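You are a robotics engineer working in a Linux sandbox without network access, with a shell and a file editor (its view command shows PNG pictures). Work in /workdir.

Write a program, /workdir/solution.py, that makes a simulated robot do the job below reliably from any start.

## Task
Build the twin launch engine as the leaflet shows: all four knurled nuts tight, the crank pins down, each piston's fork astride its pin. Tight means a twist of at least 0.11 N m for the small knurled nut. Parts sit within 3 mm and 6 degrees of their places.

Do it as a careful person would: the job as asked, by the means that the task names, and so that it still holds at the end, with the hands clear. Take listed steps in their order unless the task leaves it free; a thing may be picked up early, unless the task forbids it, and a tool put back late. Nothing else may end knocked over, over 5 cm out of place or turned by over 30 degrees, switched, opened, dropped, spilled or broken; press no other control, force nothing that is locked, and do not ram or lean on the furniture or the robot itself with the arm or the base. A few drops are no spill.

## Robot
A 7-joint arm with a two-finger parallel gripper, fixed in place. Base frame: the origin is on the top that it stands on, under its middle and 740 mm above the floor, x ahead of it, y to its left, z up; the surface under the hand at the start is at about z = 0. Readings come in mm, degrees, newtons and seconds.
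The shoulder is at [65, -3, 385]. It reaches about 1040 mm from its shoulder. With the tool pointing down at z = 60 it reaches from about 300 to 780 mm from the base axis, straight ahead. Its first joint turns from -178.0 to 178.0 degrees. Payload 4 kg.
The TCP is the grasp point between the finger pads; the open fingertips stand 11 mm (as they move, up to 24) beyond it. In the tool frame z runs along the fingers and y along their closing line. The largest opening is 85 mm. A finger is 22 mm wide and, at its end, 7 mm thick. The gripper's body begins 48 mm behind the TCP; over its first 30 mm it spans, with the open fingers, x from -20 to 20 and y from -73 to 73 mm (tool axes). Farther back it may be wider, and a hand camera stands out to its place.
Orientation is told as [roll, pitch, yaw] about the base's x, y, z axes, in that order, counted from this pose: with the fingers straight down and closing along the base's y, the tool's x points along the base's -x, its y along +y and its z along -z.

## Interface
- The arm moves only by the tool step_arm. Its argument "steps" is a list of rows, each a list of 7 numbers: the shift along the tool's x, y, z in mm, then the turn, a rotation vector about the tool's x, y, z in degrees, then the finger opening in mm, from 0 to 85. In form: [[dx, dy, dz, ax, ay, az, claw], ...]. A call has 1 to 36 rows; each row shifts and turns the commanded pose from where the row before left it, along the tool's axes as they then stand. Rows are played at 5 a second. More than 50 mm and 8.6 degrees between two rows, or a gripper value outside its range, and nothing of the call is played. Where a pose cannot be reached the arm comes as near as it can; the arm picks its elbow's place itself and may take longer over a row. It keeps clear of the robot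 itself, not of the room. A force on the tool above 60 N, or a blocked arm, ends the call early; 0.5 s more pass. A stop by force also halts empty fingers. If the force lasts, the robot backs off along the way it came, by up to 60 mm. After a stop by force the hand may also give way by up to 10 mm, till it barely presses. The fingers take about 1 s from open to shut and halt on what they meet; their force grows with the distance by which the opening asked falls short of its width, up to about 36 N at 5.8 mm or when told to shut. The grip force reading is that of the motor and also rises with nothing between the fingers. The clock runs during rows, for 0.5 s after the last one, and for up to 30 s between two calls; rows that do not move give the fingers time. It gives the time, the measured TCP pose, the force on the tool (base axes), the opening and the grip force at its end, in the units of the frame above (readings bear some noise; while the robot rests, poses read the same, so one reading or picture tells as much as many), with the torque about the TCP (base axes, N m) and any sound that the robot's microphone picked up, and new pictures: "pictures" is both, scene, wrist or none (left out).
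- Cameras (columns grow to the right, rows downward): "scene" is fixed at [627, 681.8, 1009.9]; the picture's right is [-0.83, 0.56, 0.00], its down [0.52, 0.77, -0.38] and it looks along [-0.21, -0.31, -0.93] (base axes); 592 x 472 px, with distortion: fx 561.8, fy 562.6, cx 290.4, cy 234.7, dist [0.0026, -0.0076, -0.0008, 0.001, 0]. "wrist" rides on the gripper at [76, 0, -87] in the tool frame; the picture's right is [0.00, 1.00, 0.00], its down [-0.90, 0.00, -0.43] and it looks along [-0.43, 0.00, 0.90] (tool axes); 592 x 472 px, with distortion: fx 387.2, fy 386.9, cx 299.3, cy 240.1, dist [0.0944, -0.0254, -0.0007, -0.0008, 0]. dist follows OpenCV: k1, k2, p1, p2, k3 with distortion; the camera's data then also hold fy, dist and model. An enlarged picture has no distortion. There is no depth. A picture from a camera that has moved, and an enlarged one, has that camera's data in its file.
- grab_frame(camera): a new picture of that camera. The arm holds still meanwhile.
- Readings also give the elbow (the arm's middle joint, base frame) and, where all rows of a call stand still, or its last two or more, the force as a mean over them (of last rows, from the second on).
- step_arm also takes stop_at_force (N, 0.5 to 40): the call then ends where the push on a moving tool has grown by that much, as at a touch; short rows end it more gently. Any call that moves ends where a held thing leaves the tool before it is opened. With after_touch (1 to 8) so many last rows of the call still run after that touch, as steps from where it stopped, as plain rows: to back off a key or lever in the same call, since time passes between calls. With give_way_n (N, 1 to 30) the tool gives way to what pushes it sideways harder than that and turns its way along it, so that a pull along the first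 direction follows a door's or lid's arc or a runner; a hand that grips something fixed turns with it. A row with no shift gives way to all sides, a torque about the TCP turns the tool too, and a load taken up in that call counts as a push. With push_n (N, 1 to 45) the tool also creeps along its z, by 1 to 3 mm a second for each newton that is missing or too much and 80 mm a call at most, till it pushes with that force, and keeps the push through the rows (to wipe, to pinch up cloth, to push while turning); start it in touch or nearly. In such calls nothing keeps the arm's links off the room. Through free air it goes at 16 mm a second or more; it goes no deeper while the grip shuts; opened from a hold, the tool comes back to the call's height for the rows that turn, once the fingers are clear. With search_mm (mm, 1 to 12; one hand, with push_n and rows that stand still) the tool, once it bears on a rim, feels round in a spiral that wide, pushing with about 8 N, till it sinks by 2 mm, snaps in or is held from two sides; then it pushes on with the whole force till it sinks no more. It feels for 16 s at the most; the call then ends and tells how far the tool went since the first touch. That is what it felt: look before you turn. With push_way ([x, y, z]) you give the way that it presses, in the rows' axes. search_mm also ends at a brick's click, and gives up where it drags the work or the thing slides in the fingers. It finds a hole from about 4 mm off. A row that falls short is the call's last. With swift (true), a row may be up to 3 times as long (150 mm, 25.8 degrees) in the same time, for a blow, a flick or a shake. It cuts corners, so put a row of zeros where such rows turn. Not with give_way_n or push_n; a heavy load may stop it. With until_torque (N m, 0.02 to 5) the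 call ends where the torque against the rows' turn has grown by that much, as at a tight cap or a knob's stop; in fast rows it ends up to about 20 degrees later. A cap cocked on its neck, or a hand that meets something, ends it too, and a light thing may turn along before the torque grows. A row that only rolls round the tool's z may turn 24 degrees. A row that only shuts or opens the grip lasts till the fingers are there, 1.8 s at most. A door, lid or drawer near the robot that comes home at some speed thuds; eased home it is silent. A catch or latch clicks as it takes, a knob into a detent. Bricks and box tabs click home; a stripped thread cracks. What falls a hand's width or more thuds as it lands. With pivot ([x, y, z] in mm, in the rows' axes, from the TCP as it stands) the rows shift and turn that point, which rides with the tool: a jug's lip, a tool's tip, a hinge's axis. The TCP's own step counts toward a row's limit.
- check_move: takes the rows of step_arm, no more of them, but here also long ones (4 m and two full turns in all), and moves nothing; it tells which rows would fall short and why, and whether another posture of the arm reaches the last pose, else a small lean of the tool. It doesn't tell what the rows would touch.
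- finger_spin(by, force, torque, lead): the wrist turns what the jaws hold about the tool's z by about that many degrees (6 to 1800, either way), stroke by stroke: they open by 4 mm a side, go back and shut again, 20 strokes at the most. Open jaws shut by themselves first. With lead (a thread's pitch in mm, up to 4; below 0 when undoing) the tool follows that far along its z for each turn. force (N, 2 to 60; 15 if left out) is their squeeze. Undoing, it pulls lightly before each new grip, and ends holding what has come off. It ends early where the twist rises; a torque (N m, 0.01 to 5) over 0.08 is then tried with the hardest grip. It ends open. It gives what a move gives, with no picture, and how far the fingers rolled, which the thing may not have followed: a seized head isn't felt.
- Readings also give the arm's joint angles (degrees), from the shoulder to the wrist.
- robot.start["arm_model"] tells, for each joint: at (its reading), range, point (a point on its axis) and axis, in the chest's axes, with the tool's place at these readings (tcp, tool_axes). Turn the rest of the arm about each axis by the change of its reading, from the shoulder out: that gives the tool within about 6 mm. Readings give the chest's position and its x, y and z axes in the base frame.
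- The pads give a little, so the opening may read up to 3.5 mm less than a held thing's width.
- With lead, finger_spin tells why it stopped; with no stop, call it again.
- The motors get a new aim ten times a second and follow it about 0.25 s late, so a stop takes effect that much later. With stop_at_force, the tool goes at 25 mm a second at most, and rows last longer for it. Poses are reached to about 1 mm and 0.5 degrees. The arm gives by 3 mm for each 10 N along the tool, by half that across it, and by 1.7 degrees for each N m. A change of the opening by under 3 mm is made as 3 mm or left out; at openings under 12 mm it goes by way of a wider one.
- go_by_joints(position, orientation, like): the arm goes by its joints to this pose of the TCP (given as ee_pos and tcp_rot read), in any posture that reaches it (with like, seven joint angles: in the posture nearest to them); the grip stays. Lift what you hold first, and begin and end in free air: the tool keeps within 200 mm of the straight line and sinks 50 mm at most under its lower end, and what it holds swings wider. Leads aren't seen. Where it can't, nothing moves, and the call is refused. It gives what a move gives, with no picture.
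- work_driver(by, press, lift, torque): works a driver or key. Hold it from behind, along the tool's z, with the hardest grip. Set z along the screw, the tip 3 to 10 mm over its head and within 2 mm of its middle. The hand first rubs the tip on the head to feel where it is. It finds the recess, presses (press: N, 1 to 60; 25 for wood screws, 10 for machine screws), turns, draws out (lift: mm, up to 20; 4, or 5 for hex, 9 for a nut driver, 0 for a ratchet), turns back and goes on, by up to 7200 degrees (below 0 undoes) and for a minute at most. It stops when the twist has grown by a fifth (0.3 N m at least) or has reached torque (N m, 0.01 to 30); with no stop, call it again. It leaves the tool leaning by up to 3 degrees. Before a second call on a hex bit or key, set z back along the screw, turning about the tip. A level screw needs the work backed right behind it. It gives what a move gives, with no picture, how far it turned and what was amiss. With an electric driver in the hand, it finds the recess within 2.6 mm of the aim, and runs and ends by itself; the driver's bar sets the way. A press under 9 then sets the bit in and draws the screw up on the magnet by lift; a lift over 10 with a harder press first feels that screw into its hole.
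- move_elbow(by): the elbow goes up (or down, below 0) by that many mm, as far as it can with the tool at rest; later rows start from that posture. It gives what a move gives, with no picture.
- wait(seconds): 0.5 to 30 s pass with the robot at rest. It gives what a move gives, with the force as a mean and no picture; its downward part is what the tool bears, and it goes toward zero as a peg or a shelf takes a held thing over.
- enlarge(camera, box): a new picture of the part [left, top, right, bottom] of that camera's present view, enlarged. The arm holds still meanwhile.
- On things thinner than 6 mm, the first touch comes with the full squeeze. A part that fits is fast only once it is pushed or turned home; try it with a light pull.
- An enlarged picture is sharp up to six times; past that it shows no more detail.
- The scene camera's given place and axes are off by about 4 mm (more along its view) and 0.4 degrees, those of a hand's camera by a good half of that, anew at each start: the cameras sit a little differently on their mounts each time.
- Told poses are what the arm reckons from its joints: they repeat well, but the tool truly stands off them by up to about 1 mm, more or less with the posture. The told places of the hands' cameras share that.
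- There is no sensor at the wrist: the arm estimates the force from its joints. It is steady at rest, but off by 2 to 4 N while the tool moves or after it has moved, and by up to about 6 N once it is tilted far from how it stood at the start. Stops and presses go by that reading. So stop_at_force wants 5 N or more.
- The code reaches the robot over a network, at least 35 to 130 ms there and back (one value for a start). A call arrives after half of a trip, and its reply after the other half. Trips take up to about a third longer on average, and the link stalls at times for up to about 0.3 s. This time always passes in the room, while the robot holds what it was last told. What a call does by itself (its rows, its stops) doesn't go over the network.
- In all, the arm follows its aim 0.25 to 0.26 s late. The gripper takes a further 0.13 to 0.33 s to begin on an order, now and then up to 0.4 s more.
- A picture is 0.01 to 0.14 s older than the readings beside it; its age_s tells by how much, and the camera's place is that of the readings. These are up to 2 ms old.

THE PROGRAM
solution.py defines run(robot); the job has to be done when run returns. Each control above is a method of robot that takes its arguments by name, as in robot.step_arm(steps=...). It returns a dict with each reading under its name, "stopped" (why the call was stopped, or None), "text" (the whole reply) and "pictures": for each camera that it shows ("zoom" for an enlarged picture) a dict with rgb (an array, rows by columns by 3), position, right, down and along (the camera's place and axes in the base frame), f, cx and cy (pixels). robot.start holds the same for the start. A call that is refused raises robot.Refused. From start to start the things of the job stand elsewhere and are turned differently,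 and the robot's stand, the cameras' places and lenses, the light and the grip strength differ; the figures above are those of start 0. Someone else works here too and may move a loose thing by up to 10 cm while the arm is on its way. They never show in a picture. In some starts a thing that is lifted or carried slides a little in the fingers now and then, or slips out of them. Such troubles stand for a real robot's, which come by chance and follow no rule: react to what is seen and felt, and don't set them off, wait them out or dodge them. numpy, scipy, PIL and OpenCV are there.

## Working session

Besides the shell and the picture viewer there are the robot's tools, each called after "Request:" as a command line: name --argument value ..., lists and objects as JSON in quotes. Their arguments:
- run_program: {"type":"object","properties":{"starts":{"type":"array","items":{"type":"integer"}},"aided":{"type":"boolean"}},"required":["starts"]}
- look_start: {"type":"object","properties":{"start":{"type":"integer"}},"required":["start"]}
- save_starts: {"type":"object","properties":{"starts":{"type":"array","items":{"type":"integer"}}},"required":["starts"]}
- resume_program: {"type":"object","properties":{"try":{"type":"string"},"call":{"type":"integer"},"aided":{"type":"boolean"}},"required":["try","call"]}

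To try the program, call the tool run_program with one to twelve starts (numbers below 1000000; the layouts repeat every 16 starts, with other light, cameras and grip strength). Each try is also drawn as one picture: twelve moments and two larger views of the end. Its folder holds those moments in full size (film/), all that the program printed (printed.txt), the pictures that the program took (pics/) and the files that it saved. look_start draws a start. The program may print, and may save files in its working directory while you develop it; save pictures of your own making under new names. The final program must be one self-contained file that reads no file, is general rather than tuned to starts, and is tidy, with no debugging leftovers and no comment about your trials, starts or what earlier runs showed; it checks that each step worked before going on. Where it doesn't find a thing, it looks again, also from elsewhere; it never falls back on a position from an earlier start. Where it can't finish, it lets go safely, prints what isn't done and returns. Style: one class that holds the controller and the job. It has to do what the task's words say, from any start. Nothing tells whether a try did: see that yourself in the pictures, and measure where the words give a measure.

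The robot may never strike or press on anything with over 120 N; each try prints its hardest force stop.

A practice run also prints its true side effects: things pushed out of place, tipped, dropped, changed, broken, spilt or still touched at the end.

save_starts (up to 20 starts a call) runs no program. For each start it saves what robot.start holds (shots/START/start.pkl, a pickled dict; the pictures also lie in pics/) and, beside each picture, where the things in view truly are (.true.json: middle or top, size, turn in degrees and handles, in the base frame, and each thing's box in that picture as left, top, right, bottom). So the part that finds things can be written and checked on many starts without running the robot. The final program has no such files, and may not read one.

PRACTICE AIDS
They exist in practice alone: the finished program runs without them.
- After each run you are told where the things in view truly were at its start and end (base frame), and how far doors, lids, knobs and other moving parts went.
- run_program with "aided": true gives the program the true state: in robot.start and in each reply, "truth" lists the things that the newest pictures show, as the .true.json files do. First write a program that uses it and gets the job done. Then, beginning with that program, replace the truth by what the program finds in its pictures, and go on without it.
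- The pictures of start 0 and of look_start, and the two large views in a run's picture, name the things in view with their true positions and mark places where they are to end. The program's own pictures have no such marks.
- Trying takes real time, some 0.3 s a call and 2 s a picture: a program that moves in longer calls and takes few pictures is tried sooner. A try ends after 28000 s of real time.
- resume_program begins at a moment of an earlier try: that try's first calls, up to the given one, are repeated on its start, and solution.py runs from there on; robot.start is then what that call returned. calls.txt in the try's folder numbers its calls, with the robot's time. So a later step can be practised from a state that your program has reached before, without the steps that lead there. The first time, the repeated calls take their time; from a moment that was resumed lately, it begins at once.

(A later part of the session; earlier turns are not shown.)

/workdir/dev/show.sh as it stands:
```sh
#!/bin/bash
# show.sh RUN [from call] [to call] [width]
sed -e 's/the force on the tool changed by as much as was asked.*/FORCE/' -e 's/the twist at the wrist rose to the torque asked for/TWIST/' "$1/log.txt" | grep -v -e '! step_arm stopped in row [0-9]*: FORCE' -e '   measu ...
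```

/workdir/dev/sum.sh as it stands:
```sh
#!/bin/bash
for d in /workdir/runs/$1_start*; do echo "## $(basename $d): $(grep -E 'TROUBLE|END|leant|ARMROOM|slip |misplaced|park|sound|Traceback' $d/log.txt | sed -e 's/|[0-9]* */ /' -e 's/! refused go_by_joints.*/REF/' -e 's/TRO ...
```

Request:
run_program --starts '[67,69,70,75,68,74,76,66]'

```text
start 67: the program ran to its end; ended at 2297 s after 1040 calls; force stops 0; side effects: none; picture: runs/047_start67/film.png
truly, at the start (base frame, mm): bright twin crank middle [590.0, 132.0, 30.0], turned 135.0 degrees; brass bearing keep middle [804.0, -145.0, 18.0], turned 113.0 degrees; brass bearing keep middle [745.0, -244.0, 16.0], turned -126.0 degrees; maroon disc wheel middle [456.0, 205.0, 48.0], turned -134.0 degrees; turned pillar middle [701.0, -46.0, 61.0], turned 135.0 degrees; turned pillar middle [665.0, -81.0, 61.0], turned 135.0 degrees; turned pillar middle [668.0, -12.0, 61.0], turned 135.0 degrees; turned pillar middle [632.0, -48.0, 61.0], turned 135.0 degrees; maroon cylinder platform middle [636.0, -193.0, 24.0], turned 135.0 degrees; lagged cylinder middle [359.0, -4.0, 38.0], turned -59.0 degrees; fork-ended piston middle [318.0, 134.0, 87.0], turned 135.0 degrees; brass gland head middle [495.0, 275.0, 23.0], turned 147.0 degrees; lagged cylinder middle [375.0, 342.0, 38.0], turned -83.0 degrees; fork-ended piston middle [254.0, 198.0, 87.0], turned 135.0 degrees; brass gland head middle [234.0, 289.0, 23.0], turned 112.0 degrees; small knurled nut middle [695.0, -269.0, 18.0], turned -179.0 degrees
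truly, at the end (base frame, mm): bright twin crank middle [482.0, 42.0, 62.0], turned 135.0 degrees; brass bearing keep middle [535.0, -11.0, 72.0], turned -45.0 degrees; brass bearing keep middle [448.0, 76.0, 72.0], turned 135.0 degrees; maroon disc wheel middle [427.0, 97.0, 65.0], turned 135.0 degrees; turned pillar middle [446.0, 48.0, 85.0], turned 136.0 degrees; turned pillar middle [476.0, 77.0, 85.0], turned 144.0 degrees; turned pillar middle [507.0, -13.0, 85.0], turned 93.0 degrees; turned pillar middle [537.0, 17.0, 85.0], turned -172.0 degrees; maroon cylinder platform middle [492.0, 32.0, 129.0], turned 135.0 degrees; lagged cylinder middle [508.0, 16.0, 153.0], turned -170.0 degrees; fork-ended piston middle [508.0, 16.0, 123.0], turned 134.0 degrees; brass gland head middle [508.0, 16.0, 183.0], turned 121.0 degrees; lagged cylinder middle [475.0, 50.0, 153.0], turned -139.0 degrees; fork-ended piston middle [475.0, 50.0, 123.0], turned 134.0 degrees; brass gland head middle [549.0, 99.0, 25.0], turned 166.0 degrees; small knurled nut middle [520.0, -26.0, 84.0], turned 88.0 degrees

start 69: the program ran to its end; ended at 2438 s after 1152 calls; force stops 0; side effects: none; picture: runs/047_start69/film.png
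truly, at the start (base frame, mm): bright twin crank middle [374.0, 560.0, 30.0], turned -180.0 degrees; brass bearing keep middle [736.0, 507.0, 18.0], turned 171.0 degrees; brass bearing keep middle [532.0, 409.0, 18.0], turned -172.0 degrees; maroon disc wheel middle [207.0, 496.0, 48.0], turned -10.0 degrees; turned pillar middle [578.0, 513.0, 61.0], turned 180.0 degrees; turned pillar middle [578.0, 463.0, 61.0], turned 180.0 degrees; turned pillar middle [531.0, 513.0, 61.0], turned -180.0 degrees; turned pillar middle [531.0, 463.0, 61.0], turned 180.0 degrees; maroon cylinder platform middle [637.0, 363.0, 24.0], turned -180.0 degrees; lagged cylinder middle [182.0, 257.0, 19.0], turned 0.0 degrees; fork-ended piston middle [180.0, 370.0, 87.0], turned -180.0 degrees; brass gland head middle [253.0, 323.0, 23.0], turned 3.0 degrees; lagged cylinder middle [33.0, 417.0, 38.0], turned -115.0 degrees; fork-ended piston middle [90.0, 370.0, 87.0], turned -180.0 degrees; brass gland head middle [52.0, 622.0, 13.0], turned 175.0 degrees; small knurled nut middle [688.0, 622.0, 6.0], turned 103.0 degrees
truly, at the end (base frame, mm): bright twin crank middle [362.0, 420.0, 62.0], turned -180.0 degrees; brass bearing keep middle [313.0, 420.0, 72.0], turned 0.0 degrees; brass bearing keep middle [437.0, 421.0, 72.0], turned -180.0 degrees; maroon disc wheel middle [284.0, 420.0, 65.0], turned -180.0 degrees; turned pillar middle [332.0, 399.0, 85.0], turned -29.0 degrees; turned pillar middle [332.0, 441.0, 85.0], turned 179.0 degrees; turned pillar middle [418.0, 399.0, 85.0], turned 165.0 degrees; turned pillar middle [418.0, 441.0, 85.0], turned 90.0 degrees; maroon cylinder platform middle [375.0, 420.0, 129.0], turned -180.0 degrees; lagged cylinder middle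 [399.0, 420.0, 153.0], turned 160.0 degrees; fork-ended piston middle [398.0, 420.0, 123.0], turned 180.0 degrees; brass gland head middle [399.0, 421.0, 183.0], turned -162.0 degrees; lagged cylinder middle [351.0, 421.0, 153.0], turned -86.0 degrees; fork-ended piston middle [351.0, 420.0, 123.0], turned 0.0 degrees; brass gland head middle [351.0, 421.0, 183.0], turned 117.0 degrees; small knurled nut middle [313.0, 441.0, 84.0], turned -123.0 degrees

start 70: the program ran to its end; ended at 1938 s after 931 calls; force stops 0; side effects: none; picture: runs/047_start70/film.png
truly, at the start (base frame, mm): bright twin crank middle [590.0, 61.0, 30.0], turned 135.0 degrees; brass bearing keep middle [782.0, -236.0, 18.0], turned -68.0 degrees; brass bearing keep middle [715.0, -329.0, 18.0], turned 96.0 degrees; maroon disc wheel middle [372.0, -70.0, 48.0], turned 171.0 degrees; turned pillar middle [701.0, -116.0, 61.0], turned 135.0 degrees; turned pillar middle [665.0, -152.0, 61.0], turned 135.0 degrees; turned pillar middle [668.0, -83.0, 61.0], turned 135.0 degrees; turned pillar middle [632.0, -119.0, 61.0], turned 135.0 degrees; maroon cylinder platform middle [637.0, -264.0, 24.0], turned 135.0 degrees; lagged cylinder middle [450.0, 226.0, 38.0], turned 148.0 degrees; fork-ended piston middle [318.0, 64.0, 87.0], turned 135.0 degrees; brass gland head middle [369.0, 126.0, 23.0], turned 82.0 degrees; lagged cylinder middle [262.0, 331.0, 18.0], turned 47.0 degrees; brass gland head middle [238.0, 194.0, 23.0], turned -134.0 degrees; small knurled nut middle [716.0, -247.0, 18.0], turned -64.0 degrees; small knurled nut middle [800.0, -80.0, 18.0], turned 138.0 degrees
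truly, at the end (base frame, mm): bright twin crank middle [482.0, -30.0, 62.0], turned 135.0 degrees; brass bearing keep middle [536.0, -82.0, 72.0], turned 135.0 degrees; brass bearing keep middle [448.0, 6.0, 72.0], turned -45.0 degrees; maroon disc wheel middle [427.0, 26.0, 65.0], turned 135.0 degrees; turned pillar middle [446.0, -23.0, 85.0], turned 110.0 degrees; turned pillar middle [476.0, 7.0, 85.0], turned 90.0 degrees; turned pillar middle [507.0, -84.0, 85.0], turned 40.0 degrees; turned pillar middle [537.0, -54.0, 85.0], turned 170.0 degrees; maroon cylinder platform middle [492.0, -38.0, 129.0], turned 135.0 degrees; lagged cylinder middle [509.0, -55.0, 153.0], turned 102.0 degrees; fork-ended piston middle [508.0, -55.0, 123.0], turned 135.0 degrees; brass gland head middle [509.0, -55.0, 183.0], turned 28.0 degrees; lagged cylinder middle [475.0, -21.0, 153.0], turned -139.0 degrees; fork-ended piston middle [474.0, -21.0, 123.0], turned 135.0 degrees; brass gland head middle [475.0, -21.0, 183.0], turned 164.0 degrees; small knurled nut middle [463.0, 20.0, 84.0], turned -61.0 degrees

start 75: the program ran to its end; ended at 1467 s after 498 calls; force stops 0; side effects: none; picture: runs/047_start75/film.png
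truly, at the start (base frame, mm): bright twin crank middle [376.0, 349.0, 21.0], turned 179.0 degrees; brass bearing keep middle [803.0, 392.0, 15.0], turned -147.0 degrees; brass bearing keep middle [731.0, 302.0, 18.0], turned 105.0 degrees; maroon disc wheel middle [329.0, 408.0, 48.0], turned -93.0 degrees; turned pillar middle [628.0, 363.0, 61.0], turned -180.0 degrees; turned pillar middle [628.0, 313.0, 61.0], turned -180.0 degrees; turned pillar middle [581.0, 363.0, 61.0], turned -180.0 degrees; turned pillar middle [581.0, 313.0, 61.0], turned -180.0 degrees; maroon cylinder platform middle [687.0, 213.0, 24.0], turned -180.0 degrees; lagged cylinder middle [187.0, 257.0, 38.0], turned -82.0 degrees; fork-ended piston middle [230.0, 220.0, 87.0], turned -180.0 degrees; brass gland head middle [174.0, 396.0, 23.0], turned -138.0 degrees; lagged cylinder middle [66.0, 254.0, 38.0], turned -11.0 degrees; fork-ended piston middle [140.0, 220.0, 87.0], turned -180.0 degrees; brass gland head middle [139.0, 474.0, 13.0], turned 12.0 degrees; small knurled nut middle [740.0, 441.0, 18.0], turned 165.0 degrees
truly, at the end (base frame, mm): bright twin crank middle [412.0, 270.0, 62.0], turned -180.0 degrees; brass bearing keep middle [363.0, 270.0, 72.0], turned -180.0 degrees; brass bearing keep middle [487.0, 270.0, 72.0], turned 180.0 degrees; maroon disc wheel middle [329.0, 408.0, 48.0], turned -93.0 degrees; turned pillar middle [628.0, 363.0, 61.0], turned 180.0 degrees; turned pillar middle [628.0, 313.0, 61.0], turned -180.0 degrees; turned pillar middle [581.0, 363.0, 61.0], turned -180.0 degrees; turned pillar middle [581.0, 313.0, 61.0], turned -180.0 degrees; maroon cylinder platform middle [687.0, 213.0, 24.0], turned -180.0 degrees; lagged cylinder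 middle [187.0, 257.0, 38.0], turned -82.0 degrees; fork-ended piston middle [230.0, 220.0, 87.0], turned -180.0 degrees; brass gland head middle [174.0, 396.0, 23.0], turned -138.0 degrees; lagged cylinder middle [66.0, 254.0, 38.0], turned -11.0 degrees; fork-ended piston middle [140.0, 220.0, 87.0], turned -180.0 degrees; brass gland head middle [139.0, 474.0, 13.0], turned 12.0 degrees; small knurled nut middle [740.0, 441.0, 18.0], turned 165.0 degrees

start 68: the program ran to its end; ended at 2229 s after 1085 calls; force stops 0; side effects: none; picture: runs/047_start68/film.png
truly, at the start (base frame, mm): bright twin crank middle [660.0, 61.0, 30.0], turned 135.0 degrees; brass bearing keep middle [882.0, -195.0, 18.0], turned -18.0 degrees; brass bearing keep middle [832.0, -324.0, 8.0], turned -41.0 degrees; maroon disc wheel middle [466.0, 131.0, 48.0], turned 147.0 degrees; turned pillar middle [771.0, -117.0, 61.0], turned 135.0 degrees; turned pillar middle [736.0, -152.0, 61.0], turned 135.0 degrees; turned pillar middle [738.0, -83.0, 61.0], turned 135.0 degrees; turned pillar middle [703.0, -119.0, 61.0], turned 135.0 degrees; maroon cylinder platform middle [707.0, -264.0, 24.0], turned 135.0 degrees; lagged cylinder middle [565.0, 216.0, 38.0], turned -135.0 degrees; fork-ended piston middle [389.0, 64.0, 87.0], turned 135.0 degrees; brass gland head middle [449.0, -86.0, 23.0], turned -55.0 degrees; lagged cylinder middle [407.0, 288.0, 38.0], turned -91.0 degrees; fork-ended piston middle [325.0, 127.0, 87.0], turned 135.0 degrees; brass gland head middle [288.0, 181.0, 23.0], turned 46.0 degrees; small knurled nut middle [760.0, -211.0, 18.0], turned 6.0 degrees
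truly, at the end (base frame, mm): bright twin crank middle [553.0, -30.0, 62.0], turned 135.0 degrees; brass bearing keep middle [606.0, -82.0, 72.0], turned -45.0 degrees; brass bearing keep middle [518.0, 5.0, 72.0], turned 136.0 degrees; maroon disc wheel middle [498.0, 26.0, 65.0], turned -45.0 degrees; turned pillar middle [517.0, -23.0, 85.0], turned 111.0 degrees; turned pillar middle [547.0, 6.0, 85.0], turned -164.0 degrees; turned pillar middle [578.0, -84.0, 85.0], turned -162.0 degrees; turned pillar middle [607.0, -54.0, 85.0], turned 168.0 degrees; maroon cylinder platform middle [562.0, -38.0, 129.0], turned 135.0 degrees; lagged cylinder middle [579.0, -55.0, 153.0], turned 138.0 degrees; fork-ended piston middle [579.0, -55.0, 123.0], turned 135.0 degrees; brass gland head middle [579.0, -55.0, 183.0], turned 24.0 degrees; lagged cylinder middle [545.0, -21.0, 153.0], turned 137.0 degrees; fork-ended piston middle [545.0, -21.0, 123.0], turned -45.0 degrees; brass gland head middle [545.0, -21.0, 183.0], turned 70.0 degrees; small knurled nut middle [591.0, -97.0, 84.0], turned -35.0 degrees

start 74: the program ran to its end; ended at 2163 s after 1045 calls; force stops 0; side effects: none; picture: runs/047_start74/film.png
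truly, at the start (base frame, mm): bright twin crank middle [590.0, 61.0, 30.0], turned 135.0 degrees; brass bearing keep middle [815.0, -101.0, 18.0], turned -140.0 degrees; brass bearing keep middle [815.0, -227.0, 18.0], turned -165.0 degrees; maroon disc wheel middle [422.0, 108.0, 48.0], turned -44.0 degrees; turned pillar middle [701.0, -116.0, 61.0], turned 135.0 degrees; turned pillar middle [665.0, -152.0, 61.0], turned 135.0 degrees; turned pillar middle [668.0, -83.0, 61.0], turned 135.0 degrees; turned pillar middle [632.0, -119.0, 61.0], turned 135.0 degrees; maroon cylinder platform middle [637.0, -264.0, 24.0], turned 135.0 degrees; lagged cylinder middle [351.0, 104.0, 38.0], turned 128.0 degrees; fork-ended piston middle [318.0, 64.0, 87.0], turned 135.0 degrees; brass gland head middle [326.0, -61.0, 15.0], turned -19.0 degrees; lagged cylinder middle [388.0, 313.0, 38.0], turned -10.0 degrees; fork-ended piston middle [255.0, 127.0, 87.0], turned 135.0 degrees; brass gland head middle [288.0, 301.0, 13.0], turned 150.0 degrees; small knurled nut middle [646.0, -178.0, 18.0], turned -146.0 degrees
truly, at the end (base frame, mm): bright twin crank middle [483.0, -29.0, 62.0], turned 135.0 degrees; brass bearing keep middle [536.0, -82.0, 72.0], turned -45.0 degrees; brass bearing keep middle [448.0, 6.0, 72.0], turned -45.0 degrees; maroon disc wheel middle [427.0, 26.0, 65.0], turned -45.0 degrees; turned pillar middle [446.0, -23.0, 85.0], turned 95.0 degrees; turned pillar middle [476.0, 7.0, 85.0], turned -103.0 degrees; turned pillar middle [507.0, -84.0, 85.0], turned -160.0 degrees; turned pillar middle [537.0, -54.0, 85.0], turned -174.0 degrees; maroon cylinder platform middle [492.0, -38.0, 129.0], turned 135.0 degrees; lagged cylinder middle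 [509.0, -55.0, 153.0], turned 123.0 degrees; fork-ended piston middle [508.0, -55.0, 123.0], turned 135.0 degrees; brass gland head middle [509.0, -55.0, 183.0], turned -12.0 degrees; lagged cylinder middle [475.0, -21.0, 153.0], turned -115.0 degrees; fork-ended piston middle [475.0, -21.0, 123.0], turned 132.0 degrees; brass gland head middle [475.0, -21.0, 183.0], turned 14.0 degrees; small knurled nut middle [550.0, -68.0, 84.0], turned 120.0 degrees

start 76: the program ran to its end; ended at 1985 s after 1029 calls; force stops 0; side effects: none; picture: runs/047_start76/film.png
truly, at the start (base frame, mm): bright twin crank middle [489.0, 177.0, 25.0], turned 153.0 degrees; brass bearing keep middle [767.0, -165.0, 18.0], turned 43.0 degrees; brass bearing keep middle [686.0, 3.0, 18.0], turned 71.0 degrees; maroon disc wheel middle [222.0, -15.0, 11.0], turned -110.0 degrees; turned pillar middle [665.0, -81.0, 61.0], turned 135.0 degrees; turned pillar middle [630.0, -116.0, 61.0], turned 135.0 degrees; turned pillar middle [632.0, -48.0, 61.0], turned 135.0 degrees; turned pillar middle [597.0, -83.0, 61.0], turned 135.0 degrees; maroon cylinder platform middle [601.0, -229.0, 24.0], turned 135.0 degrees; lagged cylinder middle [588.0, 86.0, 38.0], turned 63.0 degrees; fork-ended piston middle [283.0, 99.0, 87.0], turned 135.0 degrees; brass gland head middle [396.0, 144.0, 23.0], turned -44.0 degrees; lagged cylinder middle [347.0, 328.0, 38.0], turned 70.0 degrees; fork-ended piston middle [219.0, 163.0, 87.0], turned 135.0 degrees; brass gland head middle [294.0, 293.0, 23.0], turned -147.0 degrees; small knurled nut middle [745.0, -258.0, 6.0], turned 169.0 degrees
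truly, at the end (base frame, mm): bright twin crank middle [447.0, 6.0, 62.0], turned 135.0 degrees; brass bearing keep middle [412.0, 41.0, 72.0], turned 135.0 degrees; brass bearing keep middle [500.0, -47.0, 72.0], turned -45.0 degrees; maroon disc wheel middle [392.0, 61.0, 65.0], turned -45.0 degrees; turned pillar middle [411.0, 12.0, 85.0], turned 122.0 degrees; turned pillar middle [440.0, 42.0, 85.0], turned -164.0 degrees; turned pillar middle [471.0, -48.0, 85.0], turned 105.0 degrees; turned pillar middle [501.0, -19.0, 85.0], turned 168.0 degrees; maroon cylinder platform middle [456.0, -3.0, 129.0], turned 135.0 degrees; lagged cylinder middle [473.0, -20.0, 153.0], turned 13.0 degrees; fork-ended piston middle [472.0, -20.0, 123.0], turned 133.0 degrees; brass gland head middle [472.0, -20.0, 183.0], turned -59.0 degrees; lagged cylinder middle [439.0, 14.0, 153.0], turned 0.0 degrees; fork-ended piston middle [438.0, 14.0, 123.0], turned 136.0 degrees; brass gland head middle [439.0, 14.0, 183.0], turned 164.0 degrees; small knurled nut middle [427.0, 56.0, 84.0], turned 12.0 degrees

start 66: the program ran to its end; ended at 1989 s after 949 calls; force stops 0; side effects: none; picture: runs/047_start66/film.png
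truly, at the start (base frame, mm): bright twin crank middle [560.0, 326.0, 30.0], turned 90.0 degrees; brass bearing keep middle [428.0, 151.0, 18.0], turned -167.0 degrees; brass bearing keep middle [440.0, 70.0, 18.0], turned -24.0 degrees; maroon disc wheel middle [395.0, 563.0, 48.0], turned -109.0 degrees; turned pillar middle [513.0, 122.0, 61.0], turned 90.0 degrees; turned pillar middle [463.0, 122.0, 61.0], turned 90.0 degrees; turned pillar middle [513.0, 169.0, 61.0], turned 90.0 degrees; turned pillar middle [463.0, 169.0, 61.0], turned 90.0 degrees; maroon cylinder platform middle [363.0, 63.0, 24.0], turned 90.0 degrees; lagged cylinder middle [586.0, 556.0, 38.0], turned 0.0 degrees; fork-ended piston middle [370.0, 520.0, 87.0], turned 90.0 degrees; brass gland head middle [317.0, 480.0, 23.0], turned 39.0 degrees; lagged cylinder middle [516.0, 668.0, 38.0], turned -142.0 degrees; fork-ended piston middle [370.0, 610.0, 87.0], turned 90.0 degrees; brass gland head middle [438.0, 666.0, 23.0], turned -6.0 degrees; small knurled nut middle [332.0, -25.0, 18.0], turned -53.0 degrees
truly, at the end (base frame, mm): bright twin crank middle [420.0, 339.0, 62.0], turned 90.0 degrees; brass bearing keep middle [420.0, 263.0, 72.0], turned 90.0 degrees; brass bearing keep middle [420.0, 388.0, 72.0], turned -90.0 degrees; maroon disc wheel middle [420.0, 417.0, 65.0], turned -90.0 degrees; turned pillar middle [399.0, 368.0, 85.0], turned -123.0 degrees; turned pillar middle [441.0, 368.0, 85.0], turned 41.0 degrees; turned pillar middle [399.0, 282.0, 85.0], turned -123.0 degrees; turned pillar middle [441.0, 282.0, 85.0], turned 91.0 degrees; maroon cylinder platform middle [420.0, 326.0, 129.0], turned 90.0 degrees; lagged cylinder middle [420.0, 301.0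, 153.0], turned -142.0 degrees; fork-ended piston middle [420.0, 301.0, 123.0], turned 90.0 degrees; brass gland head middle [420.0, 302.0, 183.0], turned -54.0 degrees; lagged cylinder middle [420.0, 349.0, 153.0], turned -111.0 degrees; fork-ended piston middle [420.0, 349.0, 123.0], turned 90.0 degrees; brass gland head middle [420.0, 349.0, 183.0], turned -163.0 degrees; small knurled nut middle [441.0, 387.0, 84.0], turned -126.0 degrees
```

```bash
cd /workdir; dev/sum.sh 047 22
```

```text
## 047_start66: 943 misplaced ();944 END 19;
## 047_start67: 743 slip 0.00 18.30 [302.7 -137.8 113.1];743 cylinder slipped out of the fingers;777 slip 7.60 1.20 [305.3 -137.5 133.0];777 cylinder slipped out of the fingers;979 ARMROOM 0.10 [81.0 13.00 27.0 117.0 -8.00 52.0 -18.00];980 slip 0.00 20.00 [98.0 -28.1 251.8];980 head slipped out of the fingers;1004 head cannot be gripped where it lies;1040 END 18;
## 047_start68: 153 park [266.6 -116.5 36.8] 89.00;179 park [302.6 -36.8 34.2] 31.46;189 ARMROOM 2.58 [70.0 65.0 3.00 124.0 -90.0 -42.0 -12.00];190 ARMROOM -1.48 [72.0 62.0 1.00 124.0 -96.0 -43.0 -8.00];191 ARMROOM -1.54 [72.0 62.0 1.00 124.0 -96.0 -43.0 -8.00];241 nut is no longer where it was;427 park [245.0 -130.3 42.4] 3.42;1078 misplaced ();1079 END 19;
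## 047_start69: 331 park [260.5 -61.8 42.9] 7.29;430 park [269.4 -67.0 42.0] 3.59;774 park [286.1 -84.7 43.3] 89.99;775 ARMROOM -41.48 [122.0 42.0 83.0 120.0 -33.0 69.0 -110.0];776 ARMROOM -40.31 [125.0 43.0 92.0 117.0 -31.0 78.0 -108.0];777 ARMROOM -50.73 [128.0 42.0 101.0 112.0 -28.0 86.0 -108.0];777 arm found no free way;777 park [256.1 -54.7 43.3] 89.99;778 ARMROOM -47.63 [129.0 43.0 112.0 101.0 -25.0 101.0 -104.0];778 arm found no free way;778 park [254.8 -60.3 43.3] 89.99;778 arm found no free way;778 park [233.9 -55.3 43.3] 89.99;778 arm found no free way;778 park [284.5 -79.2 43.3] 89.99;778 arm found no free way;778 park [265.2 -79.7 43.3] 89.99;836 arm found no free way;837 cylinder is no longer where it was;859 ARMROOM -17.51 [92.0 33.0 -2.00 110.0 2.00 37.0 25.0];860 ARMROOM -30.61 [92.0 29.0 -2.00 109.0 2.00 42.0 25.0];861 ARMROOM -24.69 [87.0 26.0 -9.00 106.0 5.00 49.0 21.0];
## 047_start70: 929 misplaced ();930 END 19;
## 047_start74: 205 nut is no longer where it was;708 slip 45.60 0.90 [-262.0 57.8 44.9];708 platform slipped out of the fingers;851 slip 0.00 23.90 [193.0 48.9 36.0];851 piston slipped out of the fingers;1044 misplaced ();1045 END 19;
## 047_start75: 347 park [-8.41 -118.3 40.0] 176.42;372 park [-6.63 -121.4 40.1] 177.91;395 park [-8.07 -118.9 40.1] 177.04;418 park [-6.46 -121.7 40.1] 178.27;441 park [-8.37 -118.4 39.1] 178.25;464 park [-8.22 -118.7 39.9] 177.39;489 park [-6.53 -121.6 39.9] 176.78;497 END 4;
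## 047_start76: 444 nut is no longer where it was;997 ARMROOM -8.25 [86.0 20.00 46.0 111.0 -18.00 56.0 17.00];1025 misplaced ();1026 END 19;
```

```bash
cd /workdir; dev/show.sh runs/047_start75 330 400 140 | head -24; dev/show.sh runs/047_start67 975 1012 140 | head; ls runs/047_start75/state* | tail -7 | tr '\n' ' '; ls runs/047_start67/state* | tail -7| tr '\n' ' '; dev/show.sh runs/047_start69 755 862 140 | grep -v "ref [0-4] " | head -50
```

```text
336 inspect nut 2 [-289.6 149.6 6.17] 180.00 0.57 0.96 (1.00 179.91)
336 plan (2.58 False 16.90 28.90 3.55)
342   pre 0.58 1.00 [0.37 0.08 0.00]
344   closed 16.80 16.90 36.80
347   hand 16.80 0.60 0.99 (0 0 0) [-0.14 0.30 -0.37] [-0.01 0.04 0.00]
347   park [-8.41 -118.3 40.0] 176.42
352   hand 16.80 0.53 0.96 (0 0 0) [-0.13 0.03 0.21] [-0.01 0.30 0.00]
356 == seat nut [-62.0 21.0 83.7]
363 inspect nut 2 [-10.47 -114.2 17.84] 180.00 0.50 0.99 (1.20 3.88)
363 plan (0.84 False 16.90 28.90 0.17)
367   pre 0.47 0.99 [0.22 0.17 0.00]
369   closed 16.80 16.90 36.40
372   hand 16.80 0.56 0.98 (0 0 0) [-0.05 0.30 0.18] [-0.01 -2.15 -0.00]
372   park [-6.63 -121.4 40.1] 177.91
375   hand 16.80 0.58 0.98 (0 0 0) [-0.46 0.02 0.60] [0.02 2.58 -0.00]
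379 == seat nut [-62.0 21.0 83.7]
386 inspect nut 2 [-9.89 -114.7 17.64] 180.00 0.50 1.00 (1.32 0.40)
386 plan (0.86 False 16.90 28.90 0.84)
390   pre 0.47 1.00 [0.02 0.21 0.00]
392   closed 16.80 16.90 36.60
395   hand 16.80 0.56 0.99 (0 0 0) [0.49 0.30 -0.24] [0.01 -2.12 0.00]
395   park [-8.07 -118.9 40.1] 177.04
398   hand 16.80 0.58 0.99 (0 0 0) [-0.38 0.01 0.48] [0.02 2.66 0.00]
975   closed 17.70 18 25.30
978   hand 17.70 0.56 0.96 (0 0 0) [0.73 0.10 -1.10] [-0.07 0.62 0.00]
979    ARMROOM 0.10 [81.0 13.00 27.0 117.0 -8.00 52.0 -18.00]
980    ! go_by_joints heard: thud | stopped: the held thing left the tool; the commanded pose is now the measured one
980   slip 0.00 20.00 [98.0 -28.1 251.8]
980 TROUBLE the head slipped out of the fingers
980 == seat head [24.0 0.00 172.3]
1004 inspect head 2 [-23.1 -0.40 172.7] 0.00 0.54 0.93 (0.68 0.35)
1004 plan None
1004 TROUBLE the head cannot be gripped where it lies
runs/047_start75/state_0356.pkl runs/047_start75/state_0379.pkl runs/047_start75/state_0402.pkl runs/047_start75/state_0425.pkl runs/047_start75/state_0448.pkl runs/047_start75/state_0473.pkl runs/047_start75/state_0496.pkl runs/047_start67/state_0980.pkl runs/047_start67/state_1004.pkl runs/047_start67/state_1011.pkl runs/047_start67/state_1018.pkl runs/047_start67/state_1025.pkl runs/047_start67/state_1032.pkl runs/047_start67/state_1039.pkl 763 inspect cylinder 2 [194.1 136.7 19.59] 90.01 0.63 0.77 (0.59 0.11)
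763 plan (8.95 False 37 49 15.03)
769   pre 0.63 0.70 [-0.09 0.04 0.00]
771   closed 36.50 37 27.60
774   hand 36.50 0.71 0.65 (0 0 0) [0.36 0.57 -0.97] [0.13 0.01 -0.47]
774   park [286.1 -84.7 43.3] 89.99
775    ARMROOM -41.48 [122.0 42.0 83.0 120.0 -33.0 69.0 -110.0]
776    ARMROOM -40.31 [125.0 43.0 92.0 117.0 -31.0 78.0 -108.0]
777    ARMROOM -50.73 [128.0 42.0 101.0 112.0 -28.0 86.0 -108.0]
777 TROUBLE the arm found no free way
777 == seat cylinder [-24.0 0.00 127.3]
777   park [256.1 -54.7 43.3] 89.99
778    ARMROOM -47.63 [129.0 43.0 112.0 101.0 -25.0 101.0 -104.0]
778 TROUBLE the arm found no free way
778 == seat cylinder [-24.0 0.00 127.3]
778   park [254.8 -60.3 43.3] 89.99
778 TROUBLE the arm found no free way
778 == seat cylinder [-24.0 0.00 127.3]
778   park [233.9 -55.3 43.3] 89.99
778 TROUBLE the arm found no free way
778 == seat cylinder [-24.0 0.00 127.3]
778   park [284.5 -79.2 43.3] 89.99
778 TROUBLE the arm found no free way
778 == seat cylinder [-24.0 0.00 127.3]
778   park [265.2 -79.7 43.3] 89.99
784   hand 36.50 0.68 0.65 (0 0 0) [0.03 -0.08 0.19] [-0.03 0.19 0.11]
788 == seat cylinder [-24.0 0.00 127.3]
795 inspect cylinder 2 [299.4 -98.8 31.7] 90.00 0.63 0.92 (1.07 0.21)
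795 plan (5.04 True 37 49 30.01)
799   pre 0.71 0.34 [2.02 -1.23 -0.01]
801   closed 36.80 37 27.20
804   hand 36.80 0.73 0.20 (0 0 0) [-0.87 -0.02 0.36] [0.21 -0.11 0.36]
809   hand 36.80 0.67 0.90 (0 0 0) [0.08 -0.01 0.00] [-0.00 0.03 -0.01]
810   guide 0.73 190.18 [-0.72 0.83 0.00]
813   hand 36.80 0.65 0.88 (0 0 0) [-0.02 0.01 -0.00] [-0.01 -0.02 -0.01]
814   guide 0.68 198.99 [-0.72 0.59 0.00]
818   stop [1.01 0.16 -0.62] (2.90 0.40 3.60)
819   home cylinder 1.09 [0.93 0.06 -0.57] (3.40 0.80 11.20)
824   guide 0.70 340.08 [-0.57 0.66 0.00]
824   sits 0.67 0.79 [0.06 -0.63 1.57] 1.72 0.26 0.67 0.68 648.61
824 == seat cylinder [24.0 0.00 127.3]
835 inspect cylinder 2 [342.2 1.10 13.04] 0.01 0.63 0.83 (0.69 0.35)
835 plan (1.47 True 37 49 0.01)
836 TROUBLE the arm found no free way
836 == seat cylinder [24.0 0.00 127.3]
837 inspect cylinder 0 [342.2 1.10 13.04] 0.01 0.00 0.50 (0.00 0.00)
837 TROUBLE the cylinder is no longer where it was
837 == seat cylinder [24.0 0.00 127.3]
859    ARMROOM -17.51 [92.0 33.0 -2.00 110.0 2.00 37.0 25.0]
860    ARMROOM -30.61 [92.0 29.0 -2.00 109.0 2.00 42.0 25.0]
```

```bash
cd /workdir; wc -l src/*.py dev/*.py | tail -40; cat dev/build.sh; cat dev/r1.py; cat dev/r3.py
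```

```text
    41 dev/dims.py
    72 dev/e1.py
    20 dev/e2.py
    23 dev/e3.py
     4 dev/ed.py
    41 dev/ex1.py
    57 dev/ex2.py
    16 dev/ex3.py
    20 dev/ex4.py
    17 dev/ex_eng.py
     7 dev/ex_q.py
    22 dev/ex_ref.py
    22 dev/ex_ref2.py
    24 dev/ex_ref3.py
    18 dev/ex_wall.py
    19 dev/fake.py
   139 dev/geo.py
    13 dev/meas.py
    16 dev/mont.py
    20 dev/ortho.py
    26 dev/ov.py
    40 dev/pfit.py
    16 dev/r1.py
    18 dev/r2.py
    12 dev/r3.py
    19 dev/shapes.py
  2005 dev/sol.py
    13 dev/surv.py
    32 dev/t_all.py
    39 dev/t_det.py
    20 dev/t_flip.py
    21 dev/t_hand.py
     7 dev/t_leaf.py
    17 dev/t_lean.py
    15 dev/t_plan.py
    11 dev/t_ref.py
    12 dev/t_wall.py
    10 dev/t_wall2.py
     7 dev/truthlib.py
  5096 total
#!/bin/bash
# usage: build.sh [dev override file [state pickle]]
cd /workdir; cat src/*.py dev/devtools.py > dev/sol.py; cp dev/sol.py solution.py
if [ -n "$2" ]; then echo "_STATE = '$(base64 -w0 $2)'" >> solution.py; else echo "_STATE = None" >> solution.py; fi
if [ -n "$1" ]; then cat "$1" >> solution.py; fi


def run(robot):
    b = _builder(robot)
    if not _STATE:
        assert b.persist(3, b.find_kit) and b.persist(3, b.survey)
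        b.done = 0; _save(b)
    for seat in SEATS[b.done:_UPTO]:
        for k in range(_TRIES):
            log('== seat', seat.kind, seat.pose[:3, 3]); ok = b.attempt(b.step, seat); b.done += ok; _save(b)
            if ok: break
        else: break
    if b.done == 19: b.attempt(lambda: log('misplaced', b.misplaced()))
    b.persist(2, b.stand_back)
    log('END', b.done)
_UPTO, _TRIES = 19, 7


def run(robot):
    b = _builder(robot)
    for seat in SEATS[b.done:b.done + _MORE]:
        for k in range(_TRIES):
            log('== seat', seat.kind, seat.pose[:3, 3]); ok = b.attempt(b.step, seat); b.done += ok; _save(b)
            if ok: break
        else: break
    b.persist(2, b.stand_back)
    log('END', b.done)
_MORE, _TRIES = 1, 7
```

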